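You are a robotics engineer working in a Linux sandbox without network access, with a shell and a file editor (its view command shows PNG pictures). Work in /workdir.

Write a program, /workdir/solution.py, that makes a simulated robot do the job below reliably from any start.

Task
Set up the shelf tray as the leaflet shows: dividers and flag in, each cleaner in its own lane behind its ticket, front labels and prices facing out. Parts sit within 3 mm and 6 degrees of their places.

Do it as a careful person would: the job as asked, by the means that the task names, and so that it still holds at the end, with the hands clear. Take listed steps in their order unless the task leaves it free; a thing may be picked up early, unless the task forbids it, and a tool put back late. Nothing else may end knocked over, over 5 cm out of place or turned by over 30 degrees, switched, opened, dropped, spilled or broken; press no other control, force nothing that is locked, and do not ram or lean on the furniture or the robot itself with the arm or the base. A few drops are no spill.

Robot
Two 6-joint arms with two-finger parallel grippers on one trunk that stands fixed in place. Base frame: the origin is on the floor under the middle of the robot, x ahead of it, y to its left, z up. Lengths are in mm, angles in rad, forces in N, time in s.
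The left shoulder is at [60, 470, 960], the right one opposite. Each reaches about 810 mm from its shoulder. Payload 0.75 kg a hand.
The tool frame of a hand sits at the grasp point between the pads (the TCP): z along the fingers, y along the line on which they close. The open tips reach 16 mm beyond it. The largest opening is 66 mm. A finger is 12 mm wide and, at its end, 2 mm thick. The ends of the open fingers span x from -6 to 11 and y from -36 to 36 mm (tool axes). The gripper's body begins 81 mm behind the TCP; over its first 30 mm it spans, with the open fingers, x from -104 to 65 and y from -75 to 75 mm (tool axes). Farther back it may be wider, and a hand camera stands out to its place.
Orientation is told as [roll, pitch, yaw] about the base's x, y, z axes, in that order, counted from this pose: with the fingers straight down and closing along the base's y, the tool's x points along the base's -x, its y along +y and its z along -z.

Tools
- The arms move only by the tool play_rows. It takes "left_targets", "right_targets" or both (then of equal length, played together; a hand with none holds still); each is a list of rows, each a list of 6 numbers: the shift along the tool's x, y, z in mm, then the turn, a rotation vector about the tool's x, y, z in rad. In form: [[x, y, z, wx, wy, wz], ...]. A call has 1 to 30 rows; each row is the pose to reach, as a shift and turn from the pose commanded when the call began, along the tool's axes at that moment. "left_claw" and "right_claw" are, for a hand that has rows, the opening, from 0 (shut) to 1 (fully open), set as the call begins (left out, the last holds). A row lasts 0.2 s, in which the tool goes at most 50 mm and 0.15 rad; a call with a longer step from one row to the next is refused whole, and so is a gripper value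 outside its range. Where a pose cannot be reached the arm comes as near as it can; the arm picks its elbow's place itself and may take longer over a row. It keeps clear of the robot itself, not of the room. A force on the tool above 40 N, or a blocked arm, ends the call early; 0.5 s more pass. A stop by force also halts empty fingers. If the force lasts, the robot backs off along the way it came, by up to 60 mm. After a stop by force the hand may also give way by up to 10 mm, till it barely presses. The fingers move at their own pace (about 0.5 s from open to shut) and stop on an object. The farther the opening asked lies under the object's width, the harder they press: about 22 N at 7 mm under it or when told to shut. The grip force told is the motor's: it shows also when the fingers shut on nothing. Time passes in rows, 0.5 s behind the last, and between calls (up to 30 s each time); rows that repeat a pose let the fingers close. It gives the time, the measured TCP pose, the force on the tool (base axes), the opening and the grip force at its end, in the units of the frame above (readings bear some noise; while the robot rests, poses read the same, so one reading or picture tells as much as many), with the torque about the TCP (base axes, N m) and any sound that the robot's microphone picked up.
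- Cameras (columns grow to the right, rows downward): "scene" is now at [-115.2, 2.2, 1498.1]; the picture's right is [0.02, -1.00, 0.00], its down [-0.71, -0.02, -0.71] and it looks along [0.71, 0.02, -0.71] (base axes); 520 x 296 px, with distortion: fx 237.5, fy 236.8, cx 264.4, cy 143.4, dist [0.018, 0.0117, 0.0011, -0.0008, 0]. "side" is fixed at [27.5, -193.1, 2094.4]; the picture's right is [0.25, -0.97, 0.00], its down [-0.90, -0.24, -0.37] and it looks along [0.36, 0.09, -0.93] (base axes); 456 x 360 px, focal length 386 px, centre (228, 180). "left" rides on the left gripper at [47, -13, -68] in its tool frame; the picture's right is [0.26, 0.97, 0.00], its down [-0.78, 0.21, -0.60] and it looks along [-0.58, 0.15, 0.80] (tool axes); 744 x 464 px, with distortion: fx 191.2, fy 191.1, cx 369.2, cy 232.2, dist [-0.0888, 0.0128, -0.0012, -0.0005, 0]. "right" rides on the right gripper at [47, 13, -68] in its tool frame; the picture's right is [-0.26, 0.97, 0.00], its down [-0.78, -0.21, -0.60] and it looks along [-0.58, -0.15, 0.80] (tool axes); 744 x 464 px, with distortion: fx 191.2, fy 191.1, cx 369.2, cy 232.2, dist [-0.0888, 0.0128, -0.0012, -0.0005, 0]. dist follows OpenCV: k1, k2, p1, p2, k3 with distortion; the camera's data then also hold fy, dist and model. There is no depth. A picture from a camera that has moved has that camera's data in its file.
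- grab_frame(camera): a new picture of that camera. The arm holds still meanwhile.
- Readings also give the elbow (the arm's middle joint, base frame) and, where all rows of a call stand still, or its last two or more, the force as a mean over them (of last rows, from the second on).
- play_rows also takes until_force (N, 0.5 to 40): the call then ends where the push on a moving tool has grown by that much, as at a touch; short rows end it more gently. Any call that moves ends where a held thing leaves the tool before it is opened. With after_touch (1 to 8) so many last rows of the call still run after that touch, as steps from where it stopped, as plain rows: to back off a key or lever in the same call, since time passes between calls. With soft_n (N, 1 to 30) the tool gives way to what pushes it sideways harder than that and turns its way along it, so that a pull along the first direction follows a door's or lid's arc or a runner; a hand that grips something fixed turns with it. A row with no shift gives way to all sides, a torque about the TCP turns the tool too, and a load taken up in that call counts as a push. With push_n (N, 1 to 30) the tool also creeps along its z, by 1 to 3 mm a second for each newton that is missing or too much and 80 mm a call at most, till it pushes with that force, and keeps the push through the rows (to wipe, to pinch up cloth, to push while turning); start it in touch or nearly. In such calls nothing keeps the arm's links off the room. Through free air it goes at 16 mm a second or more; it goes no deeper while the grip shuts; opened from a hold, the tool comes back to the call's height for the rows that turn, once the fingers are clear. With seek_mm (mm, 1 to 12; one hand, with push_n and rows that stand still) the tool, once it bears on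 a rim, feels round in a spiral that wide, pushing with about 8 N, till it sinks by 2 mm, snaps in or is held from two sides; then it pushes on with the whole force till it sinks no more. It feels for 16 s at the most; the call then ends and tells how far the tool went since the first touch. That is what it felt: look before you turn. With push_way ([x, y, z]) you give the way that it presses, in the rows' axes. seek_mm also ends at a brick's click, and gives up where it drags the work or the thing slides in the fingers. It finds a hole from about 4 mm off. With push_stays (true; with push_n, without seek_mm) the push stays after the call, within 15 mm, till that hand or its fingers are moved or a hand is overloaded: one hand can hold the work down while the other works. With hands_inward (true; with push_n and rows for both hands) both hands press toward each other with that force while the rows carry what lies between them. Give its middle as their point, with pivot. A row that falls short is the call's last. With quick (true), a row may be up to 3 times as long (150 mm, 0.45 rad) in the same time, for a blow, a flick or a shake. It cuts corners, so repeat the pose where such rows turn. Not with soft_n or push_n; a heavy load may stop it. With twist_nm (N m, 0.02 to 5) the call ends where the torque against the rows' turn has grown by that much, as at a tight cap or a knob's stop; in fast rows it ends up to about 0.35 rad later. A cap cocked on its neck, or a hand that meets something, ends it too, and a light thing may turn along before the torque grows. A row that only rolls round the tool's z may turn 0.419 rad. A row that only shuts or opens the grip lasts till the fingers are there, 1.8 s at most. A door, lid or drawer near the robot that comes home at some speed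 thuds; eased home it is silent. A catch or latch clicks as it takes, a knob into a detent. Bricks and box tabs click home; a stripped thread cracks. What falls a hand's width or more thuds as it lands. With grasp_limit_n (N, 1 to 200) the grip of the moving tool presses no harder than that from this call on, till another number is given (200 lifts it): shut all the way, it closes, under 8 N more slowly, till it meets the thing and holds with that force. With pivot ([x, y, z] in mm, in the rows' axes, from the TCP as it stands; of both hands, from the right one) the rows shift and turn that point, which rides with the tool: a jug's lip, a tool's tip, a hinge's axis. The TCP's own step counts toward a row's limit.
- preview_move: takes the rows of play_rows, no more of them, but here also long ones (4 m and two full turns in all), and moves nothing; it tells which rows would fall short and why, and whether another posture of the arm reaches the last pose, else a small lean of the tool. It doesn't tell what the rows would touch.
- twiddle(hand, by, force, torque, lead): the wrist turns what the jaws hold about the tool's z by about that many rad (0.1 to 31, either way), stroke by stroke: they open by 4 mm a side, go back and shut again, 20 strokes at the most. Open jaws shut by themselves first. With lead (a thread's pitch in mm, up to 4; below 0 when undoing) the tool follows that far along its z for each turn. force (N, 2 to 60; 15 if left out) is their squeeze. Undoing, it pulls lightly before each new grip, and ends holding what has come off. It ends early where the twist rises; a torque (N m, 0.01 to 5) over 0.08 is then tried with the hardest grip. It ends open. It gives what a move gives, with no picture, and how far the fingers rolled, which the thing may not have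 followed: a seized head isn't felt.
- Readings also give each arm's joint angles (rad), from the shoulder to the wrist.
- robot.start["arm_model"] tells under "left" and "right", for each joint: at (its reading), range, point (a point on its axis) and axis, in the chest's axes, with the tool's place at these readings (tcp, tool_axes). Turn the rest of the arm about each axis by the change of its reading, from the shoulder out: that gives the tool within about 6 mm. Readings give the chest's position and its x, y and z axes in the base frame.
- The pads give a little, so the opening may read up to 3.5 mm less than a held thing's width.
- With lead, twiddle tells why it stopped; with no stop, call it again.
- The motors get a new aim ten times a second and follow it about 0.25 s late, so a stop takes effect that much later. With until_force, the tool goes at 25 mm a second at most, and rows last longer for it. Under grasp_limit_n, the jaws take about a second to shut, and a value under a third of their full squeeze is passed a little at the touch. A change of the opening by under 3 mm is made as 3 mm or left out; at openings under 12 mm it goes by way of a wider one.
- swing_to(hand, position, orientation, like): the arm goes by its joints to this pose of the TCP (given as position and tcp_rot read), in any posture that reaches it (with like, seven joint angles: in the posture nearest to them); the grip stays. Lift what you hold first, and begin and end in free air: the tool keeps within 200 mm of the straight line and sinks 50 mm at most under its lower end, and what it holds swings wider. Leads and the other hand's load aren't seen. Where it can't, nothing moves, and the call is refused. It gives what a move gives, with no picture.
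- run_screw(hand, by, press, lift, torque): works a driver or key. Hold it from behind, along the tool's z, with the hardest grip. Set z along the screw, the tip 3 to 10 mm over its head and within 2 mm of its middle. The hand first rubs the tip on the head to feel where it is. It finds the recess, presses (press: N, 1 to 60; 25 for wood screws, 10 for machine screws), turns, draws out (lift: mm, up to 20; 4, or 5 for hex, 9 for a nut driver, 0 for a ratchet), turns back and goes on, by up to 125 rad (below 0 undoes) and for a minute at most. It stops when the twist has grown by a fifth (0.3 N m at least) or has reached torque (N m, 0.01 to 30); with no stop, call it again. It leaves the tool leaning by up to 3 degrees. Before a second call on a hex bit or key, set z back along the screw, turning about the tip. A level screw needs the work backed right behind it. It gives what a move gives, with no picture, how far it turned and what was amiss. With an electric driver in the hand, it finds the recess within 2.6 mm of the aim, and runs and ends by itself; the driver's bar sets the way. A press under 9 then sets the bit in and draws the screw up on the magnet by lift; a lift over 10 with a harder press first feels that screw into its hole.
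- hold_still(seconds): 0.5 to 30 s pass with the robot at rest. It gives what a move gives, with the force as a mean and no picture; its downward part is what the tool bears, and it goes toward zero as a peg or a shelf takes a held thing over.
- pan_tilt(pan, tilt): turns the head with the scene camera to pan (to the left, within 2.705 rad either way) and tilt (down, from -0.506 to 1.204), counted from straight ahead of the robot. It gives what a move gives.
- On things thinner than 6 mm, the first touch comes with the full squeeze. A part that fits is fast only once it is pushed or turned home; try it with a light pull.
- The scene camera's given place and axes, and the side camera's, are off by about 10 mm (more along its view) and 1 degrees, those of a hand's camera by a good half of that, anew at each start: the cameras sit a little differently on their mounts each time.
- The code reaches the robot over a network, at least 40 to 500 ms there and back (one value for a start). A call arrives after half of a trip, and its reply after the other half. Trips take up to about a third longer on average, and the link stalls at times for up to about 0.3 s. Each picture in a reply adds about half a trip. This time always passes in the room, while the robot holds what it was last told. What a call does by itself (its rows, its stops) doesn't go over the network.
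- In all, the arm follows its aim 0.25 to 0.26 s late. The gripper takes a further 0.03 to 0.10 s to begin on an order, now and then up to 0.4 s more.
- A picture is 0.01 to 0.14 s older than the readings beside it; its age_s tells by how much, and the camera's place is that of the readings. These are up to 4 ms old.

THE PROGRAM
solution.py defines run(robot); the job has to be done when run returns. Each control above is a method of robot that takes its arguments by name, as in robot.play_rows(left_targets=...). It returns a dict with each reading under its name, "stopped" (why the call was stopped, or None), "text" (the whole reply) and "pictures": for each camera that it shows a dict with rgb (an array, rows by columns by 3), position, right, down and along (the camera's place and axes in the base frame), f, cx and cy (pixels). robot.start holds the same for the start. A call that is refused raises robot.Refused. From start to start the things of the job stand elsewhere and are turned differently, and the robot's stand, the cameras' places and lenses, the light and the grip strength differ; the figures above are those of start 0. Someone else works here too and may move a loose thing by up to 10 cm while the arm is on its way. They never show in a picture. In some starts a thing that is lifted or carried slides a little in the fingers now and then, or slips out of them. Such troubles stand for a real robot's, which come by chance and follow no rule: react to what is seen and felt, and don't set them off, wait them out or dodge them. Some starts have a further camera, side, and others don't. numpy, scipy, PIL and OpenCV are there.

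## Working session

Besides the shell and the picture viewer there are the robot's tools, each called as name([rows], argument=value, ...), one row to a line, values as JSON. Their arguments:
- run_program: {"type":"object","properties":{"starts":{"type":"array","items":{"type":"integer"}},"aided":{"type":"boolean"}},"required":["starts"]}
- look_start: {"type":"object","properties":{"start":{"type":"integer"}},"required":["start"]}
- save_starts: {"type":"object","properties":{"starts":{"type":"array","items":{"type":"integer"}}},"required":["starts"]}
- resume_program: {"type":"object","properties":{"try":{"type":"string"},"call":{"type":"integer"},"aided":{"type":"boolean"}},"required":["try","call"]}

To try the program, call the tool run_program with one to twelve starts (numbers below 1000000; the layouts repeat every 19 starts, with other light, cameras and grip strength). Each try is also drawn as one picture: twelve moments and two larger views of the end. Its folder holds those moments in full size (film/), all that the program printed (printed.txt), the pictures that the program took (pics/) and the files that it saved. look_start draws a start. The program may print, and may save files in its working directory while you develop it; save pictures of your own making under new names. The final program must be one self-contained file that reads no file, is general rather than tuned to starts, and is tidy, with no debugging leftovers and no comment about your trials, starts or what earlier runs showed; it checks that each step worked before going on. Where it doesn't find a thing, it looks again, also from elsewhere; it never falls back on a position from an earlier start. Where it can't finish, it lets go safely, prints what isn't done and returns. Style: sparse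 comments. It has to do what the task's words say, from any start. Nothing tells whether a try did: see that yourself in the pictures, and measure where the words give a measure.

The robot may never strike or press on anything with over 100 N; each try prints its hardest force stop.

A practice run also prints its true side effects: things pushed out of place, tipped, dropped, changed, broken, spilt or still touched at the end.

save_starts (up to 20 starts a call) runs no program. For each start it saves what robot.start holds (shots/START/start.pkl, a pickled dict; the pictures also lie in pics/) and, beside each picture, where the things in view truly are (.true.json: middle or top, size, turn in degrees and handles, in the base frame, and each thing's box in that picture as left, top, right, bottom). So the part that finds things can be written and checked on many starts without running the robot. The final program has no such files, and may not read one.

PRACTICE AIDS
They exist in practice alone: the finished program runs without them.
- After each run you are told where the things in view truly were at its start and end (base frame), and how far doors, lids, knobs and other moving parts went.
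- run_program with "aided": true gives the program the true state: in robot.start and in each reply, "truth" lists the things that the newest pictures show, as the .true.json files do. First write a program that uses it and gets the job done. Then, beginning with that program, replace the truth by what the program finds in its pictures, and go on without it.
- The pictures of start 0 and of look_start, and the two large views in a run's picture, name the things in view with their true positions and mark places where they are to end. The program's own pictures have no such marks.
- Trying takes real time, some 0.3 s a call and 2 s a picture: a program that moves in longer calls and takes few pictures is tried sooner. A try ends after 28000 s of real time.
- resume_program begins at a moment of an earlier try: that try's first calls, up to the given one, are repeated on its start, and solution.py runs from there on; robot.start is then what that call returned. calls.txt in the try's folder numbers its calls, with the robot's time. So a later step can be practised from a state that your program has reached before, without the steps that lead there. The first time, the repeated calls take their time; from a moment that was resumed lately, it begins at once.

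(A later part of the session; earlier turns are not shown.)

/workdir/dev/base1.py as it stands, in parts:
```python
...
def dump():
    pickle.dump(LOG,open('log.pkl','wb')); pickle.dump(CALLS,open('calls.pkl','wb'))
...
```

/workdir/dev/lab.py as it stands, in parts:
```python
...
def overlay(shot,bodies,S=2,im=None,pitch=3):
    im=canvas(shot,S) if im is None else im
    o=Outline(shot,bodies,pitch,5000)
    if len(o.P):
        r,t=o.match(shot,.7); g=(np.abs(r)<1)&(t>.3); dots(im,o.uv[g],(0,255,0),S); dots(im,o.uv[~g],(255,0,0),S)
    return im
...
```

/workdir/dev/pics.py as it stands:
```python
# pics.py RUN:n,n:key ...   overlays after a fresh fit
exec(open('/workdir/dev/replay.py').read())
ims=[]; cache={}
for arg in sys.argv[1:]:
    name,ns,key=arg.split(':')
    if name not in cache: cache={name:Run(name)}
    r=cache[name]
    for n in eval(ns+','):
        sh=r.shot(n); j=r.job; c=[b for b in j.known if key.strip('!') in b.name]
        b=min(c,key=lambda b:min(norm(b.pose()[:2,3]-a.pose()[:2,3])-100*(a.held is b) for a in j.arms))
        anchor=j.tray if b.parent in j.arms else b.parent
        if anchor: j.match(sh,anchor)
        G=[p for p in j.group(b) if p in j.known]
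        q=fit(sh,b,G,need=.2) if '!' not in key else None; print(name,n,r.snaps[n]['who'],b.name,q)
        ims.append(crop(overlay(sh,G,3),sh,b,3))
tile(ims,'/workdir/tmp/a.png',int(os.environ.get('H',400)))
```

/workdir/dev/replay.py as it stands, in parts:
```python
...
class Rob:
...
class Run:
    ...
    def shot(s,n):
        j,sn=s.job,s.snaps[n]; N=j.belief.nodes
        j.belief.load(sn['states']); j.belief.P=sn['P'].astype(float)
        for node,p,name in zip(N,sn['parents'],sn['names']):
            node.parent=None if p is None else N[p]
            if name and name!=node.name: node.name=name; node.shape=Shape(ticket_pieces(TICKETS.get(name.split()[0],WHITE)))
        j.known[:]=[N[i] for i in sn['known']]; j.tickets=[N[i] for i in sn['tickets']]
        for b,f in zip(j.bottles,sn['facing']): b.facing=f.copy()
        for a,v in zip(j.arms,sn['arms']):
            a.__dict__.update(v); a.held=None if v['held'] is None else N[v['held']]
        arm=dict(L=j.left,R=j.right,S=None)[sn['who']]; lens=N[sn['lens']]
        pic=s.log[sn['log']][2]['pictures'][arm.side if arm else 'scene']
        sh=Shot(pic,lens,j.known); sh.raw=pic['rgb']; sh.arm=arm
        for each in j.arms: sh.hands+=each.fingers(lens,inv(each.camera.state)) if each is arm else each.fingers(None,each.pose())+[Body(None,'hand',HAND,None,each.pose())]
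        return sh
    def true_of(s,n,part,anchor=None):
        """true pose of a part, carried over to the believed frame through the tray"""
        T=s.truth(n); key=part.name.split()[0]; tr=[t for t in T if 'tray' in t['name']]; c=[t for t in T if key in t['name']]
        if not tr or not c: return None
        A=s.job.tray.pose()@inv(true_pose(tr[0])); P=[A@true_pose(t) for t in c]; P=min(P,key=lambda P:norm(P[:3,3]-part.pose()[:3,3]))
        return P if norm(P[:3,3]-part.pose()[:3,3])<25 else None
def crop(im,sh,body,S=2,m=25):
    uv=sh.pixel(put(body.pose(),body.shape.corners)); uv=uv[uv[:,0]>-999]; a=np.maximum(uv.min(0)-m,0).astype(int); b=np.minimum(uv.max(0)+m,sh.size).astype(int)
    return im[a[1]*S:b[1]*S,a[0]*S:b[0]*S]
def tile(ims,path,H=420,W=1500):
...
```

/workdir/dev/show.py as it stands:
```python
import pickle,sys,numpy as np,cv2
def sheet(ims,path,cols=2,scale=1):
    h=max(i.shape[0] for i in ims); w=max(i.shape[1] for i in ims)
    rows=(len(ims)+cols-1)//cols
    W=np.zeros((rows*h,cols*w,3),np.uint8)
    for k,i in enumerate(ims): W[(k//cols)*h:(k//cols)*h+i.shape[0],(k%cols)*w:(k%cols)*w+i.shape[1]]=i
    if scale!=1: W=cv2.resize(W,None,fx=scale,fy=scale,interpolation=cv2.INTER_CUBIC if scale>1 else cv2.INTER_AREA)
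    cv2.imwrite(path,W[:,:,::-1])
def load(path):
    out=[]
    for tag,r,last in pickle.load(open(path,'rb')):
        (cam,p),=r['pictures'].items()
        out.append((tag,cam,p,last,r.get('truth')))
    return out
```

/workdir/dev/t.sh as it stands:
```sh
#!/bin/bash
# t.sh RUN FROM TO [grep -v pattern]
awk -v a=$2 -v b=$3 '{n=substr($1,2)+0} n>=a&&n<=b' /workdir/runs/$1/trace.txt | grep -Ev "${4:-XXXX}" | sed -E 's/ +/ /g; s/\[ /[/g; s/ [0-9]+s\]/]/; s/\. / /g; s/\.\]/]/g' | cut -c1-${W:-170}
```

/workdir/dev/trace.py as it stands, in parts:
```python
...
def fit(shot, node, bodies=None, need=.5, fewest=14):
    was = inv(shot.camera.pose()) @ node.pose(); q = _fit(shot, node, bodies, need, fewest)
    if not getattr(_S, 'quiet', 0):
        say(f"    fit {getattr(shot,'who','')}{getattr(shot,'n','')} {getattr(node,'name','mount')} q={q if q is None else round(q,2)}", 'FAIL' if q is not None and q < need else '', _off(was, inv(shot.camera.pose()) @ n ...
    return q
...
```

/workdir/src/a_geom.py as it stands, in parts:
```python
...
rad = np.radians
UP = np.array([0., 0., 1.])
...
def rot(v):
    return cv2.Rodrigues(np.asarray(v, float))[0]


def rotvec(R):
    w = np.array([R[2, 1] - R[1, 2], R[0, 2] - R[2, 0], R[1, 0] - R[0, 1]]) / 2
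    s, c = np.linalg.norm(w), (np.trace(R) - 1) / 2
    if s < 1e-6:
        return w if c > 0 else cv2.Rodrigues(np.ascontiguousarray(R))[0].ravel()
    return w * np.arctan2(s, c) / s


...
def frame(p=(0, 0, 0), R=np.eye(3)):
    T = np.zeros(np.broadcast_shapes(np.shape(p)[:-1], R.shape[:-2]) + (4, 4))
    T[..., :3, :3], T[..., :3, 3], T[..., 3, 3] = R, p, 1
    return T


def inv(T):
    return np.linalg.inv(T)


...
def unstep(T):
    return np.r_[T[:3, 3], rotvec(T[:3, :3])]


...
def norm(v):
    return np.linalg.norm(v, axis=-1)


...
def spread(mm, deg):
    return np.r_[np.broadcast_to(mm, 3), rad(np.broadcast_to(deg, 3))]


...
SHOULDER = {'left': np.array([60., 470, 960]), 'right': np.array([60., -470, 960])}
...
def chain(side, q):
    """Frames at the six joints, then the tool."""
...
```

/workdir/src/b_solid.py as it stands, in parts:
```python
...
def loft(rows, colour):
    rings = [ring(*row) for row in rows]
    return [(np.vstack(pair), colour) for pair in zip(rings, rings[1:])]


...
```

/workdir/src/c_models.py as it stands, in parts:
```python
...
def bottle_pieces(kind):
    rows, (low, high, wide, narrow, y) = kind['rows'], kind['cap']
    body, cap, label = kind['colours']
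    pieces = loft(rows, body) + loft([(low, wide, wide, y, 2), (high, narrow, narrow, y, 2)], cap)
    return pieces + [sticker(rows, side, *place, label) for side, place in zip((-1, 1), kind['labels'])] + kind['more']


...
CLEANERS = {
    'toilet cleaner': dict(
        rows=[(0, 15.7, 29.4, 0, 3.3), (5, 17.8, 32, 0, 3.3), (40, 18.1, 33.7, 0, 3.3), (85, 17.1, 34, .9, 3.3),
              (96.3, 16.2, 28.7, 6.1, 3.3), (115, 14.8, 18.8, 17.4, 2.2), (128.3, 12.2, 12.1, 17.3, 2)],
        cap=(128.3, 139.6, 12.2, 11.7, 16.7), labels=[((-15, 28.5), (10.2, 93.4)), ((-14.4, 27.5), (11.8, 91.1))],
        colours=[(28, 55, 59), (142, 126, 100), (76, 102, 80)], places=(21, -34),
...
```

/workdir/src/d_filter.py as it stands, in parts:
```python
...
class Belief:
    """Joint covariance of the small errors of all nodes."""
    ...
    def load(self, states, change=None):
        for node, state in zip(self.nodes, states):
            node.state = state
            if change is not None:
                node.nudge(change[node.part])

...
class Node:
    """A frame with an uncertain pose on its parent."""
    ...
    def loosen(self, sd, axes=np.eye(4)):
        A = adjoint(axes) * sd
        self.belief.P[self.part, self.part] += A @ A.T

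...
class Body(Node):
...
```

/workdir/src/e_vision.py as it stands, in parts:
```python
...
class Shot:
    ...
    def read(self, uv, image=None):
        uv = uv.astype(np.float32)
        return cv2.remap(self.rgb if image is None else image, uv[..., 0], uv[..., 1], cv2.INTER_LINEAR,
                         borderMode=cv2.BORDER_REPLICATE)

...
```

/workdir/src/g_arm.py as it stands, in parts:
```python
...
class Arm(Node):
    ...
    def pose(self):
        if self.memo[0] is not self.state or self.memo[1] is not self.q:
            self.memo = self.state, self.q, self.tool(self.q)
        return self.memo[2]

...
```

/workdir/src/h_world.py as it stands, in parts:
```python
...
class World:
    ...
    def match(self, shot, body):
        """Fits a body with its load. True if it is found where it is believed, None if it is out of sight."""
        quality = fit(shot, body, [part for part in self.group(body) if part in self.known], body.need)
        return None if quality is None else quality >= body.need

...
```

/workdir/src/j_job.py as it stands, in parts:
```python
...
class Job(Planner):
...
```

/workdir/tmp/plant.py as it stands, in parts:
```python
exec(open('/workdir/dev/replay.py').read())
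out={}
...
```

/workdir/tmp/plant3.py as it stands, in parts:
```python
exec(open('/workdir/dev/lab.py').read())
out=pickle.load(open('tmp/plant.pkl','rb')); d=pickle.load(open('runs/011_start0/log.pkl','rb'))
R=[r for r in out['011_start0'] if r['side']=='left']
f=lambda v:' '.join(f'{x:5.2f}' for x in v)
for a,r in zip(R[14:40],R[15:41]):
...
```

```bash
cd /workdir && cat > tmp/plant4.py <<'E'
exec(open('/workdir/dev/lab.py').read())
out=pickle.load(open('tmp/plant.pkl','rb')); f=lambda v:' '.join(f'{x:5.2f}' for x in v)
def lever(side,q):
    F=chain(side,q); e=np.array([np.cos(q[0]),np.sin(q[0]),0]); x=[(F[k][:3,3]-SHOULDER[side])@e/1000 for k in (2,3,6)]
    return x,F
ALL=[]
for name in out:
  for side in ('left','right'):
    R=[r for r in out[name] if r['side']==side]; D=[]
    for a,r in zip(R,R[1:]):
        if r['path'] is None or r['F'][2]>6: continue
        P=np.vstack([a['aim'],r['path']]); dq=np.degrees(r['q']-a['q']); 
        last=np.degrees(P[-1]-P[max(0,len(P)-7)])
        s=np.where((np.abs(dq)>.25)&(np.sign(last)==np.sign(dq))&(np.abs(last)>.2)&(np.sign(P[-1]-P[-3])==np.sign(dq)),np.sign(dq),0)
        (xe,xw,xt),F=lever(side,r['q']); load=float(18<r['gap']<26.5 and r['gap']!=22 and side and r['F'][2]<0 or 0)
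        D.append(dict(s=s,lag=np.degrees(r['aim']-r['q']),x=(xe,xw,xt),q=r['q'],side=side,held=19.5<r['gap']<26.4 and not 21.7<r['gap']<22.3,name=name,i=r['i'],n=len(P)))
    line=name[4:]+side[0]
    for j in range(6):
        E=[d for d in D if d['s'][j] and not d['held']]; s=np.array([d['s'][j] for d in E]); y=np.array([d['lag'][j] for d in E]); x=np.array([d['x'] for d in E])
        g={1:(x@[.8,.6,1])/1.2,2:((x[:,1]-x[:,0])*.6+x[:,2]-x[:,0])/.6,4:(x[:,2]-x[:,1])/.2}.get(j)
        A=np.c_[s,np.ones(len(s))] if g is None else np.c_[s,np.ones(len(s)),s*g,g]
        w=np.ones(len(y))
        for _ in range(5): c=np.linalg.lstsq(A*w[:,None],y*w,rcond=None)[0]; e=y-A@c; w=1/np.sqrt(1+(e/.3)**2)
        line+=f' |q{j+1} {f(c)} ({1.48*np.median(np.abs(e)):.2f})'
        for d,r in zip(E,e): d.setdefault('e',np.full(6,np.nan))[j]=r
    print(re.sub(' +',' ',line) if (re:=__import__('re')) else ''); ALL+=[d for d in D if 'e' in d]
E=np.array([d['e'] for d in ALL]); E[np.abs(E)>1]=np.nan
import numpy.ma as ma
print(np.array(ma.corrcoef(ma.masked_invalid(E).T)))
for j in range(6):
    k=[(a['e'][j],b['e'][j]) for a,b in zip(ALL,ALL[1:]) if b['i']==a['i']+1 and abs(a['e'][j])<1 and abs(b['e'][j])<1]; print(j,len(k),np.corrcoef(np.array(k).T)[0,1].round(2),end=' | ')
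C=np.array([unstep(chain(d['side'],d['q'])[-1] @ np.eye(4)) *0+np.r_[chain(d['side'],d['q']+rad(d['e']))[-1][:3,3]-chain(d['side'],d['q'])[-1][:3,3],np.degrees(rotvec(chain(d['side'],d['q']+rad(d['e']))[-1][:3,:3]@chain(d['side'],d['q'])[-1][:3,:3].T))] for d in ALL if np.isfinite(d['e']).all()])
print(len(C),1.48*np.median(np.abs(C),0))
E
OMP_NUM_THREADS=1 python3 tmp/plant4.py
```

```text
start0l |q1 0.11 -0.07 (0.13) |q2 -0.08 -0.25 1.09 -1.08 (0.16) |q3 0.40 0.11 -0.02 -0.74 (0.26) |q4 0.10 0.09 (0.28) |q5 0.21 0.16 -0.07 -0.29 (0.25) |q6 0.11 -0.04 (0.25)
start0r |q1 0.19 -0.01 (0.11) |q2 0.22 0.09 0.74 -1.58 (0.11) |q3 0.29 -0.09 0.07 -0.36 (0.22) |q4 0.25 -0.07 (0.30) |q5 0.18 -0.03 -0.13 -0.22 (0.21) |q6 0.19 -0.03 (0.24)
start7l |q1 0.18 0.04 (0.12) |q2 0.17 -0.02 0.83 -1.54 (0.15) |q3 0.30 -0.22 0.05 -0.16 (0.22) |q4 0.22 0.21 (0.27) |q5 0.15 -0.04 -0.10 -0.07 (0.22) |q6 0.16 -0.00 (0.24)
start7r |q1 0.11 0.04 (0.13) |q2 0.11 0.03 0.99 -1.45 (0.10) |q3 0.07 -0.19 0.39 -0.32 (0.16) |q4 0.27 -0.05 (0.31) |q5 0.14 0.01 0.07 -0.23 (0.19) |q6 0.22 0.05 (0.23)
start5l |q1 0.13 -0.00 (0.15) |q2 0.24 0.03 0.70 -1.59 (0.14) |q3 -0.00 0.12 0.48 -0.53 (0.28) |q4 0.15 0.03 (0.24) |q5 0.17 -0.08 0.01 -0.18 (0.26) |q6 0.13 -0.00 (0.20)
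start5r |q1 0.10 0.06 (0.10) |q2 -0.12 -0.21 1.19 -1.16 (0.13) |q3 0.21 0.08 0.26 -0.74 (0.25) |q4 0.14 -0.14 (0.29) |q5 0.20 0.08 0.03 0.01 (0.25) |q6 0.08 0.10 (0.20)
start12l |q1 0.12 0.00 (0.13) |q2 0.17 0.03 0.81 -1.52 (0.15) |q3 -0.10 -0.59 0.52 0.15 (0.29) |q4 0.13 0.13 (0.25) |q5 0.12 0.04 0.26 -0.35 (0.22) |q6 0.11 -0.02 (0.24)
start12r |q1 0.12 0.05 (0.18) |q2 0.18 0.16 0.69 -1.63 (0.15) |q3 -0.05 0.01 0.59 -0.58 (0.27) |q4 0.17 0.08 (0.30) |q5 0.19 -0.02 0.03 -0.11 (0.24) |q6 0.16 -0.07 (0.26)
[[ 1.    0.05 -0.04 -0.45 -0.03  0.62]
 [ 0.05  1.   -0.62  0.01  0.55  0.05]
 [-0.04 -0.62  1.    0.04 -0.77 -0.09]
 [-0.45  0.01  0.04  1.    0.05 -0.59]
 [-0.03  0.55 -0.77  0.05  1.    0.01]
 [ 0.62  0.05 -0.09 -0.59  0.01  1.  ]]
0 53 0.1 | 1 295 0.16 | 2 513 0.16 | 3 251 0.57 | 4 506 0.14 | 5 408 0.31 | 225 [0.63 0.8  0.81 0.2  0.22 0.19]
```

```bash
cd /workdir
dev/t.sh 011_start12 470 510 "glide|fit .* (tray|carton)" | cut -c1-150; grep "hunt bleach" runs/011_start12/trace.txt | cut -c1-120; H=330 OMP_NUM_THREADS=1 python3 dev/pics.py 011_start12:138,139,140,141,142,143,144:bleach 011_start7:11,12,13,14:divider
```

```text
[470 p138] fit R137 floor cleaner q=0.9 [0.2 -0 0.1 0 -0 -0 ]
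[470 p138] RELEASED floor cleaner [-0.1 0.3 -0 0 0 -0.2] true-bel [-2.3 -4 0.1 -0.7] | tray true-bel [-2.2 -2.4 0 -1 ]
[470 p138] PLAN bleach right [382 -404 1034] az104 t35u > [454 -77 1042] az28 t35u goal true-bel [-7.4 -2.2 0.1 0.5] | tray true-bel [-2.2 -2.4 0 -1 ]
[471 p138] go left [270 -62 1038] az0 t65u ok [3.8 2.7 0.7 -0.3 0.2 -0.1] bow 1
[472 p138] go right [382 -404 1082] az104 t35u ok [-2.2 1.1 -6.5 1.3 1.2 -0.9] bow 1
[473 p139] fit R138 bleach q=0.79 [-0 -0.1 0 0 0 -0 ]
[477 p140] fit R139 bleach q=0.73 [-0 0 0 -0 0 -0]
[479 p140] grip right 0 -> 21.1
[481 p140] pick True gap 20.8
[483 p140] go right [454 -76 1120] az28 t35u ok [1.4 -0.9 -3.3 -0.1 0.1 0.6] bow 1
[484 p141] fit L140 bleach q=0.81 [-0.1 -1 0.9 -0 -0 0.1]
[484 p141] face bleach True 0 35.4
[484 p141] inspect True vs place [-3.1 -2.3 80.8 0.3 0.3 1.7] sd [1.9 0.5 0.5 0.3 1 1.5] gap 20.8 true-bel [-5.2 -2.8 -0.7 -0.7] | tray true-bel [-2.3
[489 p142] fit L141 bleach q=0.74 [-0.6 -0.2 -1.8 -0.1 0.2 0.2]
[489 p142] face bleach True 0 26.5
[489 p142] inspect True vs place [-0.6 -0.3 9.9 -0.1 0 0.6] sd [1.4 0.5 0.5 0.3 0.9 1.5] gap 20.8 true-bel [-4.7 -3.3 0.2 -0.6] | tray true-bel [-2.4 
[495 p143] fit L142 bleach q=0.72 [-1 -0.2 0 -0.2 0.6 0.1]
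[495 p143] face bleach False 0 18.9
[495 p143] inspect True vs place [0.3 2 -0.4 0 0.3 0.3] sd [2 0.6 0.5 0.3 1 1.5] gap 20.8 true-bel [-5.1 -3.5 0.6 -1.4] | tray true-bel [-2.4 -2.5 0 -
[498 p144] fit L143 bleach q=0.79 [-0.7 -0.1 0.3 -0 0.2 0.2]
[498 p144] face bleach True 0 20.0
[498 p144] inspect True vs place [-1.4 -0.7 6.6 -0.1 0.2 -54 ] sd [1.8 1.1 0.4 0.4 1 1.5] gap 20.8 true-bel [-4.1 -2.8 0.5 52.9] | tray true-bel [-2.4
[505 p145] fit L144 bleach q=0.72 [-0.6 -1.7 -0 -0.7 0.3 0.1]
[505 p145] face bleach False 26 13.8
[505 p145] inspect True vs place [-1 0.1 -0.4 -0.2 0.3 0 ] sd [1.6 0.6 0.4 0.3 0.9 1.5] gap 20.8 true-bel [-3.7 -2.9 0.5 51.9] | tray true-bel [-2.4 -
[505 p145] lower True
[506 p145] grip right 52 -> 51.8
[509 p146] fit L145 bleach q=0.76 [0.1 0.2 -0.1 -0 0 0.2]
[510 p147] fit R146 bleach q=0.79 [0.2 -0.1 0 -0 -0 -0.1]
[510 p147] RELEASED bleach [-0.6 0.1 -0.1 -0 -0 0.1] true-bel [-3.9 -2.7 0.2 51.9] | tray true-bel [-2.5 -2.5 0 -1.1]
[510 p147] PLAN toilet cleaner right [448 -227 1026] az59 t20u > [357 -231 1025] az-53 t20u stand carton [-35 110] true-bel [-4.6 -4.9 -0.1 -1.9] | tr
[23 p9 53s]   hunt bleach True [ 381.1 -401.   879.9] 74 true-bel [-7.2 -3.   0.1  0.6]
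[23 p9 53s]   hunt bleach True [ 457.  -296.6  879.8] -46 true-bel [-6.  -3.4  0.2 10.9]
011_start12 138 R bleach 0.7817201499077409
011_start12 139 R bleach 0.7121758246407397
011_start12 140 L bleach 0.8164729905856495
011_start12 141 L bleach 0.7656984280230958
011_start12 142 L bleach 0.7068966550353043
011_start12 143 L bleach 0.7885362833634912
011_start12 144 L bleach 0.7125291309995373
011_start7 11 L divider 0.9035097119580688
011_start7 12 R divider 0.7610940429574424
011_start7 13 L divider 0.7605780511467428
011_start7 14 R divider 0.7428741036516362
```

View /workdir/tmp/a.png

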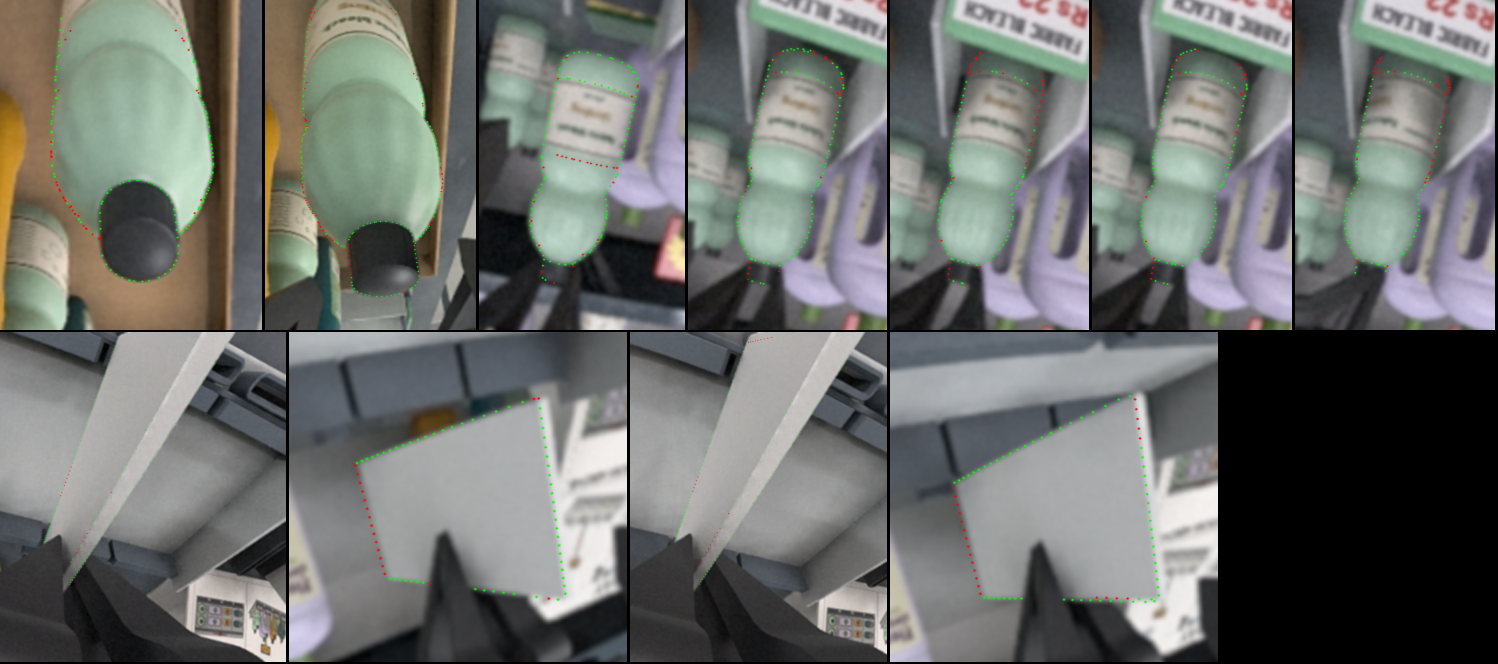

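```bash
cd /workdir && cat > tmp/collect.py <<'E'
# compact set of bottle pictures with true poses (through the tray / the filter's frame)
exec(open('/workdir/dev/replay.py').read())
out=[]
for name in sys.argv[1:]:
    r=Run(name); tr=open(f'runs/{name}/trace.txt').read(); import re
    for n,key in sorted({(int(a),b) for a,b in re.findall(r'fit [LR](\d+) (toilet|bathroom|floor|bleach)',tr)}):
        sh=r.shot(n); j=r.job; c=[b for b in j.known if key in b.name]
        b=min(c,key=lambda b:min(norm(b.pose()[:2,3]-a.pose()[:2,3])-100*(a.held is b) for a in j.arms))
        sn=r.snaps[n]; out.append(dict(run=name,n=n,b=j.belief.nodes.index(b),snap={**sn,'P':sn['P'].astype(np.float32)},pic=r.log[sn['log']][2]['pictures'][sh.arm.side],truth=r.truth(n),start={k:v for k,v in r.d['start'].items() if k!='truth'}))
    pickle.dump(out,open(f'tmp/set_{name}.pkl','wb')); print(name,len(out)); out=[]; del r
E
OMP_NUM_THREADS=1 python3 tmp/collect.py 011_start0 011_start5 011_start7 011_start12; cat >> dev/replay.py <<'E'
class Set(Run):
    def __init__(s,name):
        s.items=pickle.load(open(f'/workdir/tmp/set_{name}.pkl','rb')); s.job=Job(Rob(s.items[0]['start'])); s.snaps={}; s.log={}; s.T={}
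        for it in s.items: s.snaps[it['n']]=it['snap']; s.log[it['snap']['log']]=(0,0,dict(pictures=dict(left=it['pic'],right=it['pic']))); s.T[it['n']]=it['truth']
    def truth(s,n): return s.T[n]
    def __iter__(s):
        for it in s.items: sh=s.shot(it['n']); yield it['n'],sh,s.job.belief.nodes[it['b']]
E
cat tmp/tex.py | head -40; cat tmp/bot.py | head -70; cat dev/ba.py
```

```text
011_start0 112
011_start5 120
011_start7 92
011_start12 119
__name__='x'
exec(open('tmp/tt.py').read())
NAME=dict(bleach='bleach',toilet='toilet cleaner',bath='bathroom cleaner',jug='floor cleaner'); ims=[]; TEX={}
for kind in NAME:
    K=CLEANERS[NAME[kind]]; shape=Shape(bottle_pieces(K)); poses=pickle.load(open(f'tmp/poses_{kind}.pkl','rb')); V=views_of(kind)
    A,Z=np.meshgrid(rad(np.arange(0,360,1.)+90),np.arange(135,5,-.5)); P=surface(K['rows'],A,Z); N=unit(np.cross(surface(K['rows'],A+.01,Z)-P,UP))
    acc=np.zeros(P.shape); W=np.zeros(P.shape[:2])
    for (run,i,p,last,t),(C,T) in zip(V,poses):
        b=Belief(); sh=Shot(p,Node(b,None,C,spread(0,0)),[]); Q=put(T,P.reshape(-1,3)).reshape(P.shape); uv=sh.pixel(Q.reshape(-1,3)).reshape(*P.shape[:2],2)
        cos=(unit(C[:3,3]-Q)*(N@T[:3,:3].T)).sum(-1); w=np.clip(cos-.35,0,1)**4*sh.inside(uv)
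        tool=C@inv(MOUNTS[int(run.split('start')[1]),'left'])
        for s in (-1,1): sh.mask(Body(None,'f',FINGERS[s],None,tool@frame((0,s*33,0))))
        w=w*(sh.read(uv,cv2.dilate(sh.blind,np.ones((9,9))))==0)
        acc+=w[...,None]*sh.read(uv); W+=w
    tex=acc/np.maximum(W,1e-9)[...,None]; TEX[kind]=tex
    ims.append(cv2.resize(np.clip(tex*1.15,0,255).astype(np.uint8),(720,390)))
pickle.dump(TEX,open('tmp/tex.pkl','wb')); sheet(ims,'tmp/a.png',2)
__name__='x'
exec(open('tmp/tt.py').read())
MINT,TEAL,ORANGE,LILAC=(130,175,150),(15,70,75),(200,135,15),(160,150,195)
def rowsof(t,n,pre='',round_=False):
    return [(t[f'{pre}z{k}'],t[f'{pre}d{k}'],t[f'{pre}d{k}'] if round_ else t[f'{pre}w{k}'],t.get(f'{pre}y{k}',0),2 if round_ else t.get(f'p{k}',t['p'])) for k in range(n)]
def cap(t,col): return loft([(t['c0'],t['cr'],t['cr'],t.get('cy',0),2),(t['c1'],t['ct'],t['ct'],t.get('cy',0),2)],col)
def labels(r,t,c): return [sticker(r,-1,(t['ly0'],t['ly1']),(t['l0'],t['l1']),c),sticker(r,1,(t['by0'],t['by1']),(t['b0'],t['b1']),c)]
def init(rows,**k):
    for i,r in enumerate(rows):
        for n,v in zip('zdwy',r): k[f'{n}{i}']=float(v)
    return k
def m_bleach(t):
    r=rowsof(t,10,round_=True); R=t['d3']+.2
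    return {'b':loft(r,MINT)+cap(t,(35,35,38))+loft([(t['l0'],R,R,0,2),(t['l1'],R,R,0,2)],(170,165,150))}
def m_toilet(t):
    r=rowsof(t,7)
    return {'b':loft(r,TEAL)+cap(t,(160,140,105))+labels(r,t,(85,125,90))}
def m_bath(t):
    r=rowsof(t,8)
    return {'b':loft(r,ORANGE)+cap(t,(75,45,35))+labels(r,t,(150,170,80))}
def m_jug(t):
    r=rowsof(t,7)
    return {'b':loft(r,LILAC)+cap(t,(60,95,30))+labels(r,t,(170,165,135))}
MAKE=dict(bleach=m_bleach,toilet=m_toilet,bath=m_bath,jug=m_jug)
TH=dict(bleach=init([(0,20),(3,24),(9,26),(68,26),(78,24),(88,19.5),(100,23.5),(114,24),(126,20),(135,13)],c0=137,c1=152,cr=11.5,ct=11.5,l0=16,l1=64),
 toilet=init([(0,14,30,0),(5,17,33.5,0),(40,18,34.5,0),(85,18,33,0),(100,16,27,4),(113,13,17,13),(127,11,12,17)],p=3,p5=2.2,p6=2,c0=128,c1=141,cr=12,ct=12,cy=17,ly0=-22,ly1=22,l0=10,l1=94),
 bath=init([(0,14,24),(5,17,27.5),(20,17,27.5),(70,16,24.5),(120,17,26.5),(138,17,27.5),(149,15,21),(155,12,13)],p=3.5,p6=2.6,p7=2,c0=156,c1=179,cr=13,ct=13,ly=18,l0=28,l1=118),
 jug=init([(0,17,37,0),(6,21,42,0),(20,21.5,43,0),(135,21.5,43,0),(150,20,37,2),(160,16,26,6),(165,12,13,9)],p=4,p4=3.5,p5=2.6,p6=2,c0=165,c1=186,cr=12,ct=12,cy=9,ly0=-10,ly1=34,l0=20,l1=122))
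HGT=dict(bleach=152,toilet=157,bath=179,jug=186)
def setup(kind,th):
    b=Belief(); views=[]; errs={}
    shape=Shape(MAKE[kind](th)['b']); F=[Shape(finger_pieces(s)) for s in (-1,1)]
    for run,i,p,last,t in views_of(kind):
        k=int(run.split('start')[1]); tool=told_pose(p)@inv(told_mount('left'))
        if run not in errs: errs[run]=Node(b,None,tool,spread(7,2.5)); errs[run].T0=tool
        d=inv(errs[run].T0)@tool; moved=norm(d[:3,3])>2
        tn=Node(b,errs[run],d,spread(4,1.5) if moved else spread(.7,.2)); cam=Node(b,tn,MOUNTS[k,'left'],spread(0,0))
        fs=[Body(b,'f',F[j],tn,frame((0,s*33,0))) for j,s in enumerate((-1,1))]
        R=tool_of(last,'right')[:3,:3]; up=-R[:,2]; R=rot(np.cross(UP,up))@turn(2,rad(t['yaw']+90))
        body=Body(b,'b',shape,None,frame(t['centre'],R)@frame((0,0,-HGT[kind]/2)),spread(0,0)); body.loosen(spread(.6,(3,3,.6)),(0,0,HGT[kind]/2))
        views.append((Shot(p,cam,fs+[body]),[body]))
    return b,views
def show(views,path,n=6):
    ims=[]
    for sh,(body,) in views[::max(1,len(views)//n)][:n]:
        uv=sh.pixel(put(body.pose(),body.shape.corners)); ims.append(crop(overlay(sh,[body],4,pitch=2),uv,6,4,(250,480))[::-1,::-1])
    sheet(ims,path,6)
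if len(sys.argv)>1:
    kind=sys.argv[1]; f=f'tmp/th_{kind}.pkl'; th=pickle.load(open(f,'rb')) if os.path.exists(f) and 'new' not in sys.argv else TH[kind]
    for a in sys.argv[2:]:
        if '=' in a: k,v=a.split('='); th[k]=float(v)
    b,views=setup(kind,th); P0=b.P.copy(); t0=time.time()
    q=[fit(sh,bs[0],need=.25) for sh,bs in views]; print(np.array(q,float),(time.time()-t0)/len(q))
    b.P=P0
    th.pop('ly',0); free=[k for k in th if not (k in ('y0','y1','y2') or k in('z0','z1','z2') or k=='c1' and kind!='toilet')]
    psd={k:(.4 if k[0]=='p' else 2.5) for k in free}
    ba(b,views,MAKE[kind],th,free,psd=psd); pickle.dump(th,open(f,'wb')); show(views,f'tmp/s_{kind}.png')
    pickle.dump([(sh.camera.pose(),bs[0].pose()) for sh,bs in views],open(f'tmp/poses_{kind}.pkl','wb'))
# generic bundle adjustment of model parameters: views = [(shot, bodies seen)], all nodes in one Belief
def ba(belief,views,make,th,free,stages=(3,2,2,1.5,1,1,.7,.7),psd=3.,verbose=True,pitch=2.5,extra=None):
    start=belief.save(); n=len(belief.P); x=np.zeros(n); keys=list(free); th0=dict(th)
    w_,V=np.linalg.eigh(belief.P); Lp=V[:,w_>1e-12]*np.sqrt(w_[w_>1e-12]); m=Lp.shape[1]; z=np.zeros(m); nk=len(keys)
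    sd=np.array([psd[k] if isinstance(psd,dict) else psd for k in keys],float)
    for stage in stages:
        made=make(th); shapes={k:Shape(p) for k,p in made.items()}
        D={k:[] for k in made}
        for key in keys:
            m2=make({**th,key:th[key]+.01})
            for k in made: D[k].append((np.vstack([p for p,_ in m2[k]])-shapes[k].corners)*100)
        for node in belief.nodes:
            if getattr(node,'name',None) in shapes: node.shape=shapes[node.name]
        H=np.zeros((nk+m,nk+m)); b=np.zeros(nk+m); res=[]
        for shot,bodies in views:
            o=Outline(shot,bodies,pitch,3000)
            if len(o.P)<5: res.append(np.nan); continue
            r,trust=o.match(shot,stage); A=np.zeros((len(r),nk+m))
            for body in bodies:
                i=o.body==shot.bodies.index(body); T=body.pose()
                A[i,nk:]=o.rows(T)[i]@(body.against(shot.camera)@Lp)
                if body.name in D and nk:
                    d=np.array(D[body.name]); e=body.shape.ends[o.edge[i]]; t=o.t[i]
                    A[i,:nk]=np.einsum('knj,nj->nk',d[:,e[:,0]]*(1-t)+d[:,e[:,1]]*t,o.gain[i]@T[:3,:3])
            w=trust/(1+(r/(.8*stage))**2)**2/(.5+(.35*norm(o.gain))**2)/max(1,stage)**2
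            H+=(A.T*w)@A; b+=A.T@(w*r); res.append(np.median(np.abs(r[trust>.3])) if (trust>.3).any() else np.nan)
        H+=np.diag(np.r_[1/sd**2,np.ones(m)]); b+=np.r_[[(th0[k]-th[k]) for k in keys]/sd**2 if nk else [],-z]
        if extra: extra(H,b,keys,th)
        e=np.linalg.solve(H,b)
        for k,v in zip(keys,e): th[k]+=v
        z+=e[nk:]; belief.load(belief.save(),Lp@e[nk:])
    s=np.sqrt(np.diag(inv(H)))
    made=make(th)
    for node in belief.nodes:
        if getattr(node,'name',None) in made: node.shape=Shape(made[node.name])
    if verbose: print(' '.join(f'{k}={th[k]:.2f}({v:.2f})' for k,v in zip(keys,s))); print('res',np.array(res))
    return th
MOUNTS=pickle.load(open('/workdir/tmp/fing.pkl','rb'))[1]
def told_mount(side):
    s=1 if side=='left' else -1
    U,_,V=np.linalg.svd(np.array([[.256*s,-.7756,-.577],[.9667,.2055*s,.1526*s],[0,-.5968,.8024]]))
    return frame((47.55,-12.63*s,-67.95),U@V)
def crop(im,uv,pad=25,S=2,size=None):
    lo=np.maximum((uv.min(0)-pad)*S,0).astype(int); hi=((uv.max(0)+pad)*S).astype(int); c=im[lo[1]:hi[1],lo[0]:hi[0]]
    if size: k=min(size[0]/c.shape[1],size[1]/c.shape[0]); c=cv2.resize(c,None,fx=k,fy=k,interpolation=cv2.INTER_AREA if k<1 else cv2.INTER_CUBIC)
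    return c
```

```bash
cd /workdir && cat > tmp/bot2.py <<'E'
exec(open('/workdir/dev/replay.py').read())
NAME=dict(bleach='bleach',toilet='toilet cleaner',bath='bathroom cleaner',jug='floor cleaner'); kind=sys.argv[1]; name=NAME[kind]; K=CLEANERS[name]
def views_of(name,runs=('011_start0','011_start5','011_start7','011_start12')):
    b=Belief(); V=[]
    for run in runs:
        S=Set(run)
        for n,sh,part in S:
            if part.name!=name: continue
            j=S.job; ok=j.match(sh,j.tray); T=S.true_of(n,part); near=norm(part.pose()[:2,3]-j.tray.pose()[:2,3])<190
            if not near: j.match(sh,j.carton)
            if T is None or name=='floor cleaner' and norm(T[:3,3]-part.pose()[:3,3])>10: T=part.pose(); sd=3
            elif near and ok: sd=.6
            else: sd=3; T=frame(part.pose()[:3,3],T[:3,:3])
            held=part.parent in j.arms; mid=frame((0,0,part.shape.high[2]/2))
            if held:
                up=part.pose()[:3,2]; T=frame((T@mid)[:3,3],rot(np.cross(UP,up))@T[:3,:3])@inv(mid)
            cam=Node(b,None,sh.camera.pose(),np.zeros(6)); body=Body(b,'b',part.shape,None,T); body.loosen(spread((sd,sd,.6 if sd<1 or not held else 2),(1.2,1.2,.6) if held else (.25,.25,.6)),mid)
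            fix=lambda L:[Body(None,o.name,o.shape,None,o.pose()) for o in L if o is not part]
            sh.hands,sh.things,sh.camera=fix(sh.hands),fix(sh.things)+[body],cam; sh.tag=f'{run[9:]}:{n}'; sh.sd=sd; sh.held=held; sh.raw=None; body.T0=T
            V.append((sh,[body]))
        del S
    return b,V
if kind=='bleach': K['rows']=[(z,r,r,0,2) for z,r in ((0,20),(3,23.7),(9,26.1),(69,26.1),(75,24.9),(80,22),(84,21),(91,23.8),(99,25.9),(107,26),(115,25.1),(126.3,20.3),(132,16),(137.2,11))]
def th_of(K):
    t={f'{c}{k}':float(v) for k,r in enumerate(K['rows']) for c,v in zip('zdwyp',r)}; t.update(zip(('c0','c1','cr','ct','cy'),map(float,K['cap'])))
    for s,(y,z) in zip('lb',K['labels']): t.update({s+'y0':y[0],s+'y1':y[1],s+'0':z[0],s+'1':z[1]})
    if kind=='bleach': t.update(l0=18.1,l1=64.5)
    return t
def kind_of(t):
    n=len(K['rows']); R=[(t[f'z{k}'],t[f'd{k}'],t[f'{"d" if kind=="bleach" else "w"}{k}'],t[f'y{k}'],t[f'p{k}']) for k in range(n)]
    return {**K,'rows':R,'cap':tuple(t[k] for k in ('c0','c1','cr','ct','cy')),'labels':[((t[s+'y0'],t[s+'y1']),(t[s+'0'],t[s+'1'])) for s,_ in zip('lb',K['labels'])],
            'more':loft([(t[z],t['d3']+.2,t['d3']+.2,0,2) for z in ('l0','l1')],(160,157,145)) if kind=='bleach' else K['more']}
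make=lambda t:{'b':bottle_pieces(kind_of(t))}
if __name__=='__main__':
    b,V=views_of(name); th=th_of(K); P0=b.P.copy()
    q0=np.array([fit(sh,bs[0],need=.3) or 0 for sh,bs in V]); b.P=P0; V=[v for v,q in zip(V,q0) if q>.3]; print(len(q0),len(V),'q',q0.mean())
    free=[k for k in th if k not in ('z0','z1','z2','y0','y1') and not (kind=='bleach' and (k[0] in 'wyp' or k=='cy')) and not (kind=='bath' and (k[0]=='y' or k=='cy'))]
    ba(b,V,make,th,free,stages=(2,1.5,1,1,.7,.7),psd={k:(.3 if k[0]=='p' else 1.2) for k in free},verbose=False,pitch=4)
    N=kind_of(th); r=lambda x:tuple(r(v) for v in x) if isinstance(x,(tuple,list)) else round(float(x),1)
    print('rows',r(N['rows'])); print('cap',r(N['cap']),'labels',r(N['labels']),th.get('l0'),th.get('l1')); pickle.dump(th,open(f'tmp/th2_{kind}.pkl','wb'))
    q1=np.array([fit(sh,bs[0],need=2) or 0 for sh,bs in V]); print('q after',q1.mean(),np.percentile(q1,[5,25,50]))
    D=np.array([unstep(inv(bs[0].T0)@bs[0].pose()) for sh,bs in V if sh.sd<1]); print('shift',D.mean(0)[:3],D.std(0)[:3],np.degrees(D[:,5]).mean(),np.degrees(D[:,5]).std())
    tile([crop(overlay(V[i][0],V[i][1]),V[i][0],V[i][1][0]) for i in np.argsort(q1)[:10]],f'tmp/s_{kind}.png',300)
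    pickle.dump([(sh.tag,sh.camera.pose(),bs[0].pose()) for sh,bs in V],open(f'tmp/poses2_{kind}.pkl','wb'))
E
export OMP_NUM_THREADS=1; (python3 tmp/bot2.py bleach; python3 tmp/bot2.py jug) > tmp/o1.txt 2>&1 & (python3 tmp/bot2.py toilet; python3 tmp/bot2.py bath) > tmp/o2.txt 2>&1; wait; cat tmp/o1.txt tmp/o2.txt
```

```text
97 97 q 0.7620809854540538
rows ((0.0, 18.9, 18.9, 0.0, 2.0), (3.0, 23.4, 23.4, 0.0, 2.0), (9.0, 25.7, 25.7, 0.0, 2.0), (69.9, 26.1, 26.1, 0.0, 2.0), (74.0, 25.3, 25.3, 0.0, 2.0), (80.4, 22.3, 22.3, 0.0, 2.0), (84.2, 21.1, 21.1, 0.0, 2.0), (91.2, 23.5, 23.5, 0.0, 2.0), (99.6, 25.6, 25.6, 0.0, 2.0), (106.9, 25.5, 25.5, 0.0, 2.0), (116.5, 24.4, 24.4, 0.0, 2.0), (125.3, 20.7, 20.7, 0.0, 2.0), (132.2, 15.4, 15.4, 0.0, 2.0), (137.2, 9.7, 9.7, 0.0, 2.0))
cap (137.9, 151.9, 11.0, 10.5, 0.0) labels () 18.235172232514167 62.28122559022472
q after 0.794800396241005 [0.63 0.74 0.81]
shift [-0.15 -0.18 -0.19] [0.43 0.46 0.31] -0.005110155769170286 0.016722205700415948
60 60 q 0.8123979777692898
rows ((0.0, 14.8, 32.6, 0.0, 4.2), (6.0, 20.1, 37.9, 0.0, 4.0), (20.0, 21.5, 43.0, -0.2, 4.1), (139.2, 21.2, 42.8, -0.1, 4.3), (153.5, 19.8, 36.4, 2.7, 3.5), (161.3, 16.8, 26.1, 4.3, 2.4), (165.6, 12.0, 12.6, 3.7, 2.1))
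cap (166.4, 185.9, 11.8, 11.0, 3.7) labels (((-12.2, 36.0), (22.7, 124.1)), ((-11.7, 35.2), (25.1, 122.2))) 22.698629466593154 124.09248983004943
q after 0.8398587220023443 [0.71 0.81 0.86]
shift [-0.23  0.42 -0.21] [0.46 0.6  0.31] -0.269816060364247 0.279539321826777
164 160 q 0.6441406423235337
rows ((0.0, 13.3, 27.4, 0.0, 3.3), (5.0, 18.1, 31.1, 0.0, 3.2), (40.0, 18.2, 32.8, -0.1, 3.7), (86.3, 16.3, 32.8, 1.2, 3.5), (94.6, 16.8, 29.7, 4.4, 3.0), (115.5, 14.3, 18.2, 16.7, 2.5), (128.1, 12.1, 11.9, 17.8, 2.1))
cap (128.8, 139.4, 12.4, 11.6, 16.5) labels (((-15.2, 27.8), (11.9, 94.0)), ((-14.9, 27.4), (12.5, 91.0))) 11.946478275456496 94.00582563016181
q after 0.722855338154555 [0.51 0.66 0.74]
shift [ 0.1  -0.23  0.28] [0.69 0.55 0.41] 0.04363032170392074 0.17708741114068036
122 122 q 0.7873684789181821
rows ((0.0, 12.0, 22.7, 0.0, 3.4), (5.0, 16.3, 27.0, 0.0, 3.2), (20.0, 16.6, 26.8, 0.0, 2.9), (68.7, 16.3, 24.3, 0.0, 3.0), (120.1, 16.5, 26.5, 0.0, 3.4), (140.7, 16.5, 27.1, 0.0, 2.9), (148.1, 15.2, 21.5, 0.0, 2.4), (153.5, 11.6, 11.6, 0.0, 2.0))
cap (154.2, 178.8, 13.2, 11.7, 0.0) labels (((-19.1, 19.3), (29.9, 119.2)), ((-18.4, 19.4), (31.1, 117.2))) 29.915449749936112 119.1696934623285
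q after 0.8117567679772347 [0.66 0.77 0.82]
shift [ 0.01  0.12 -0.05] [0.46 0.51 0.33] -0.09055033243117988 0.19064128253735937
```

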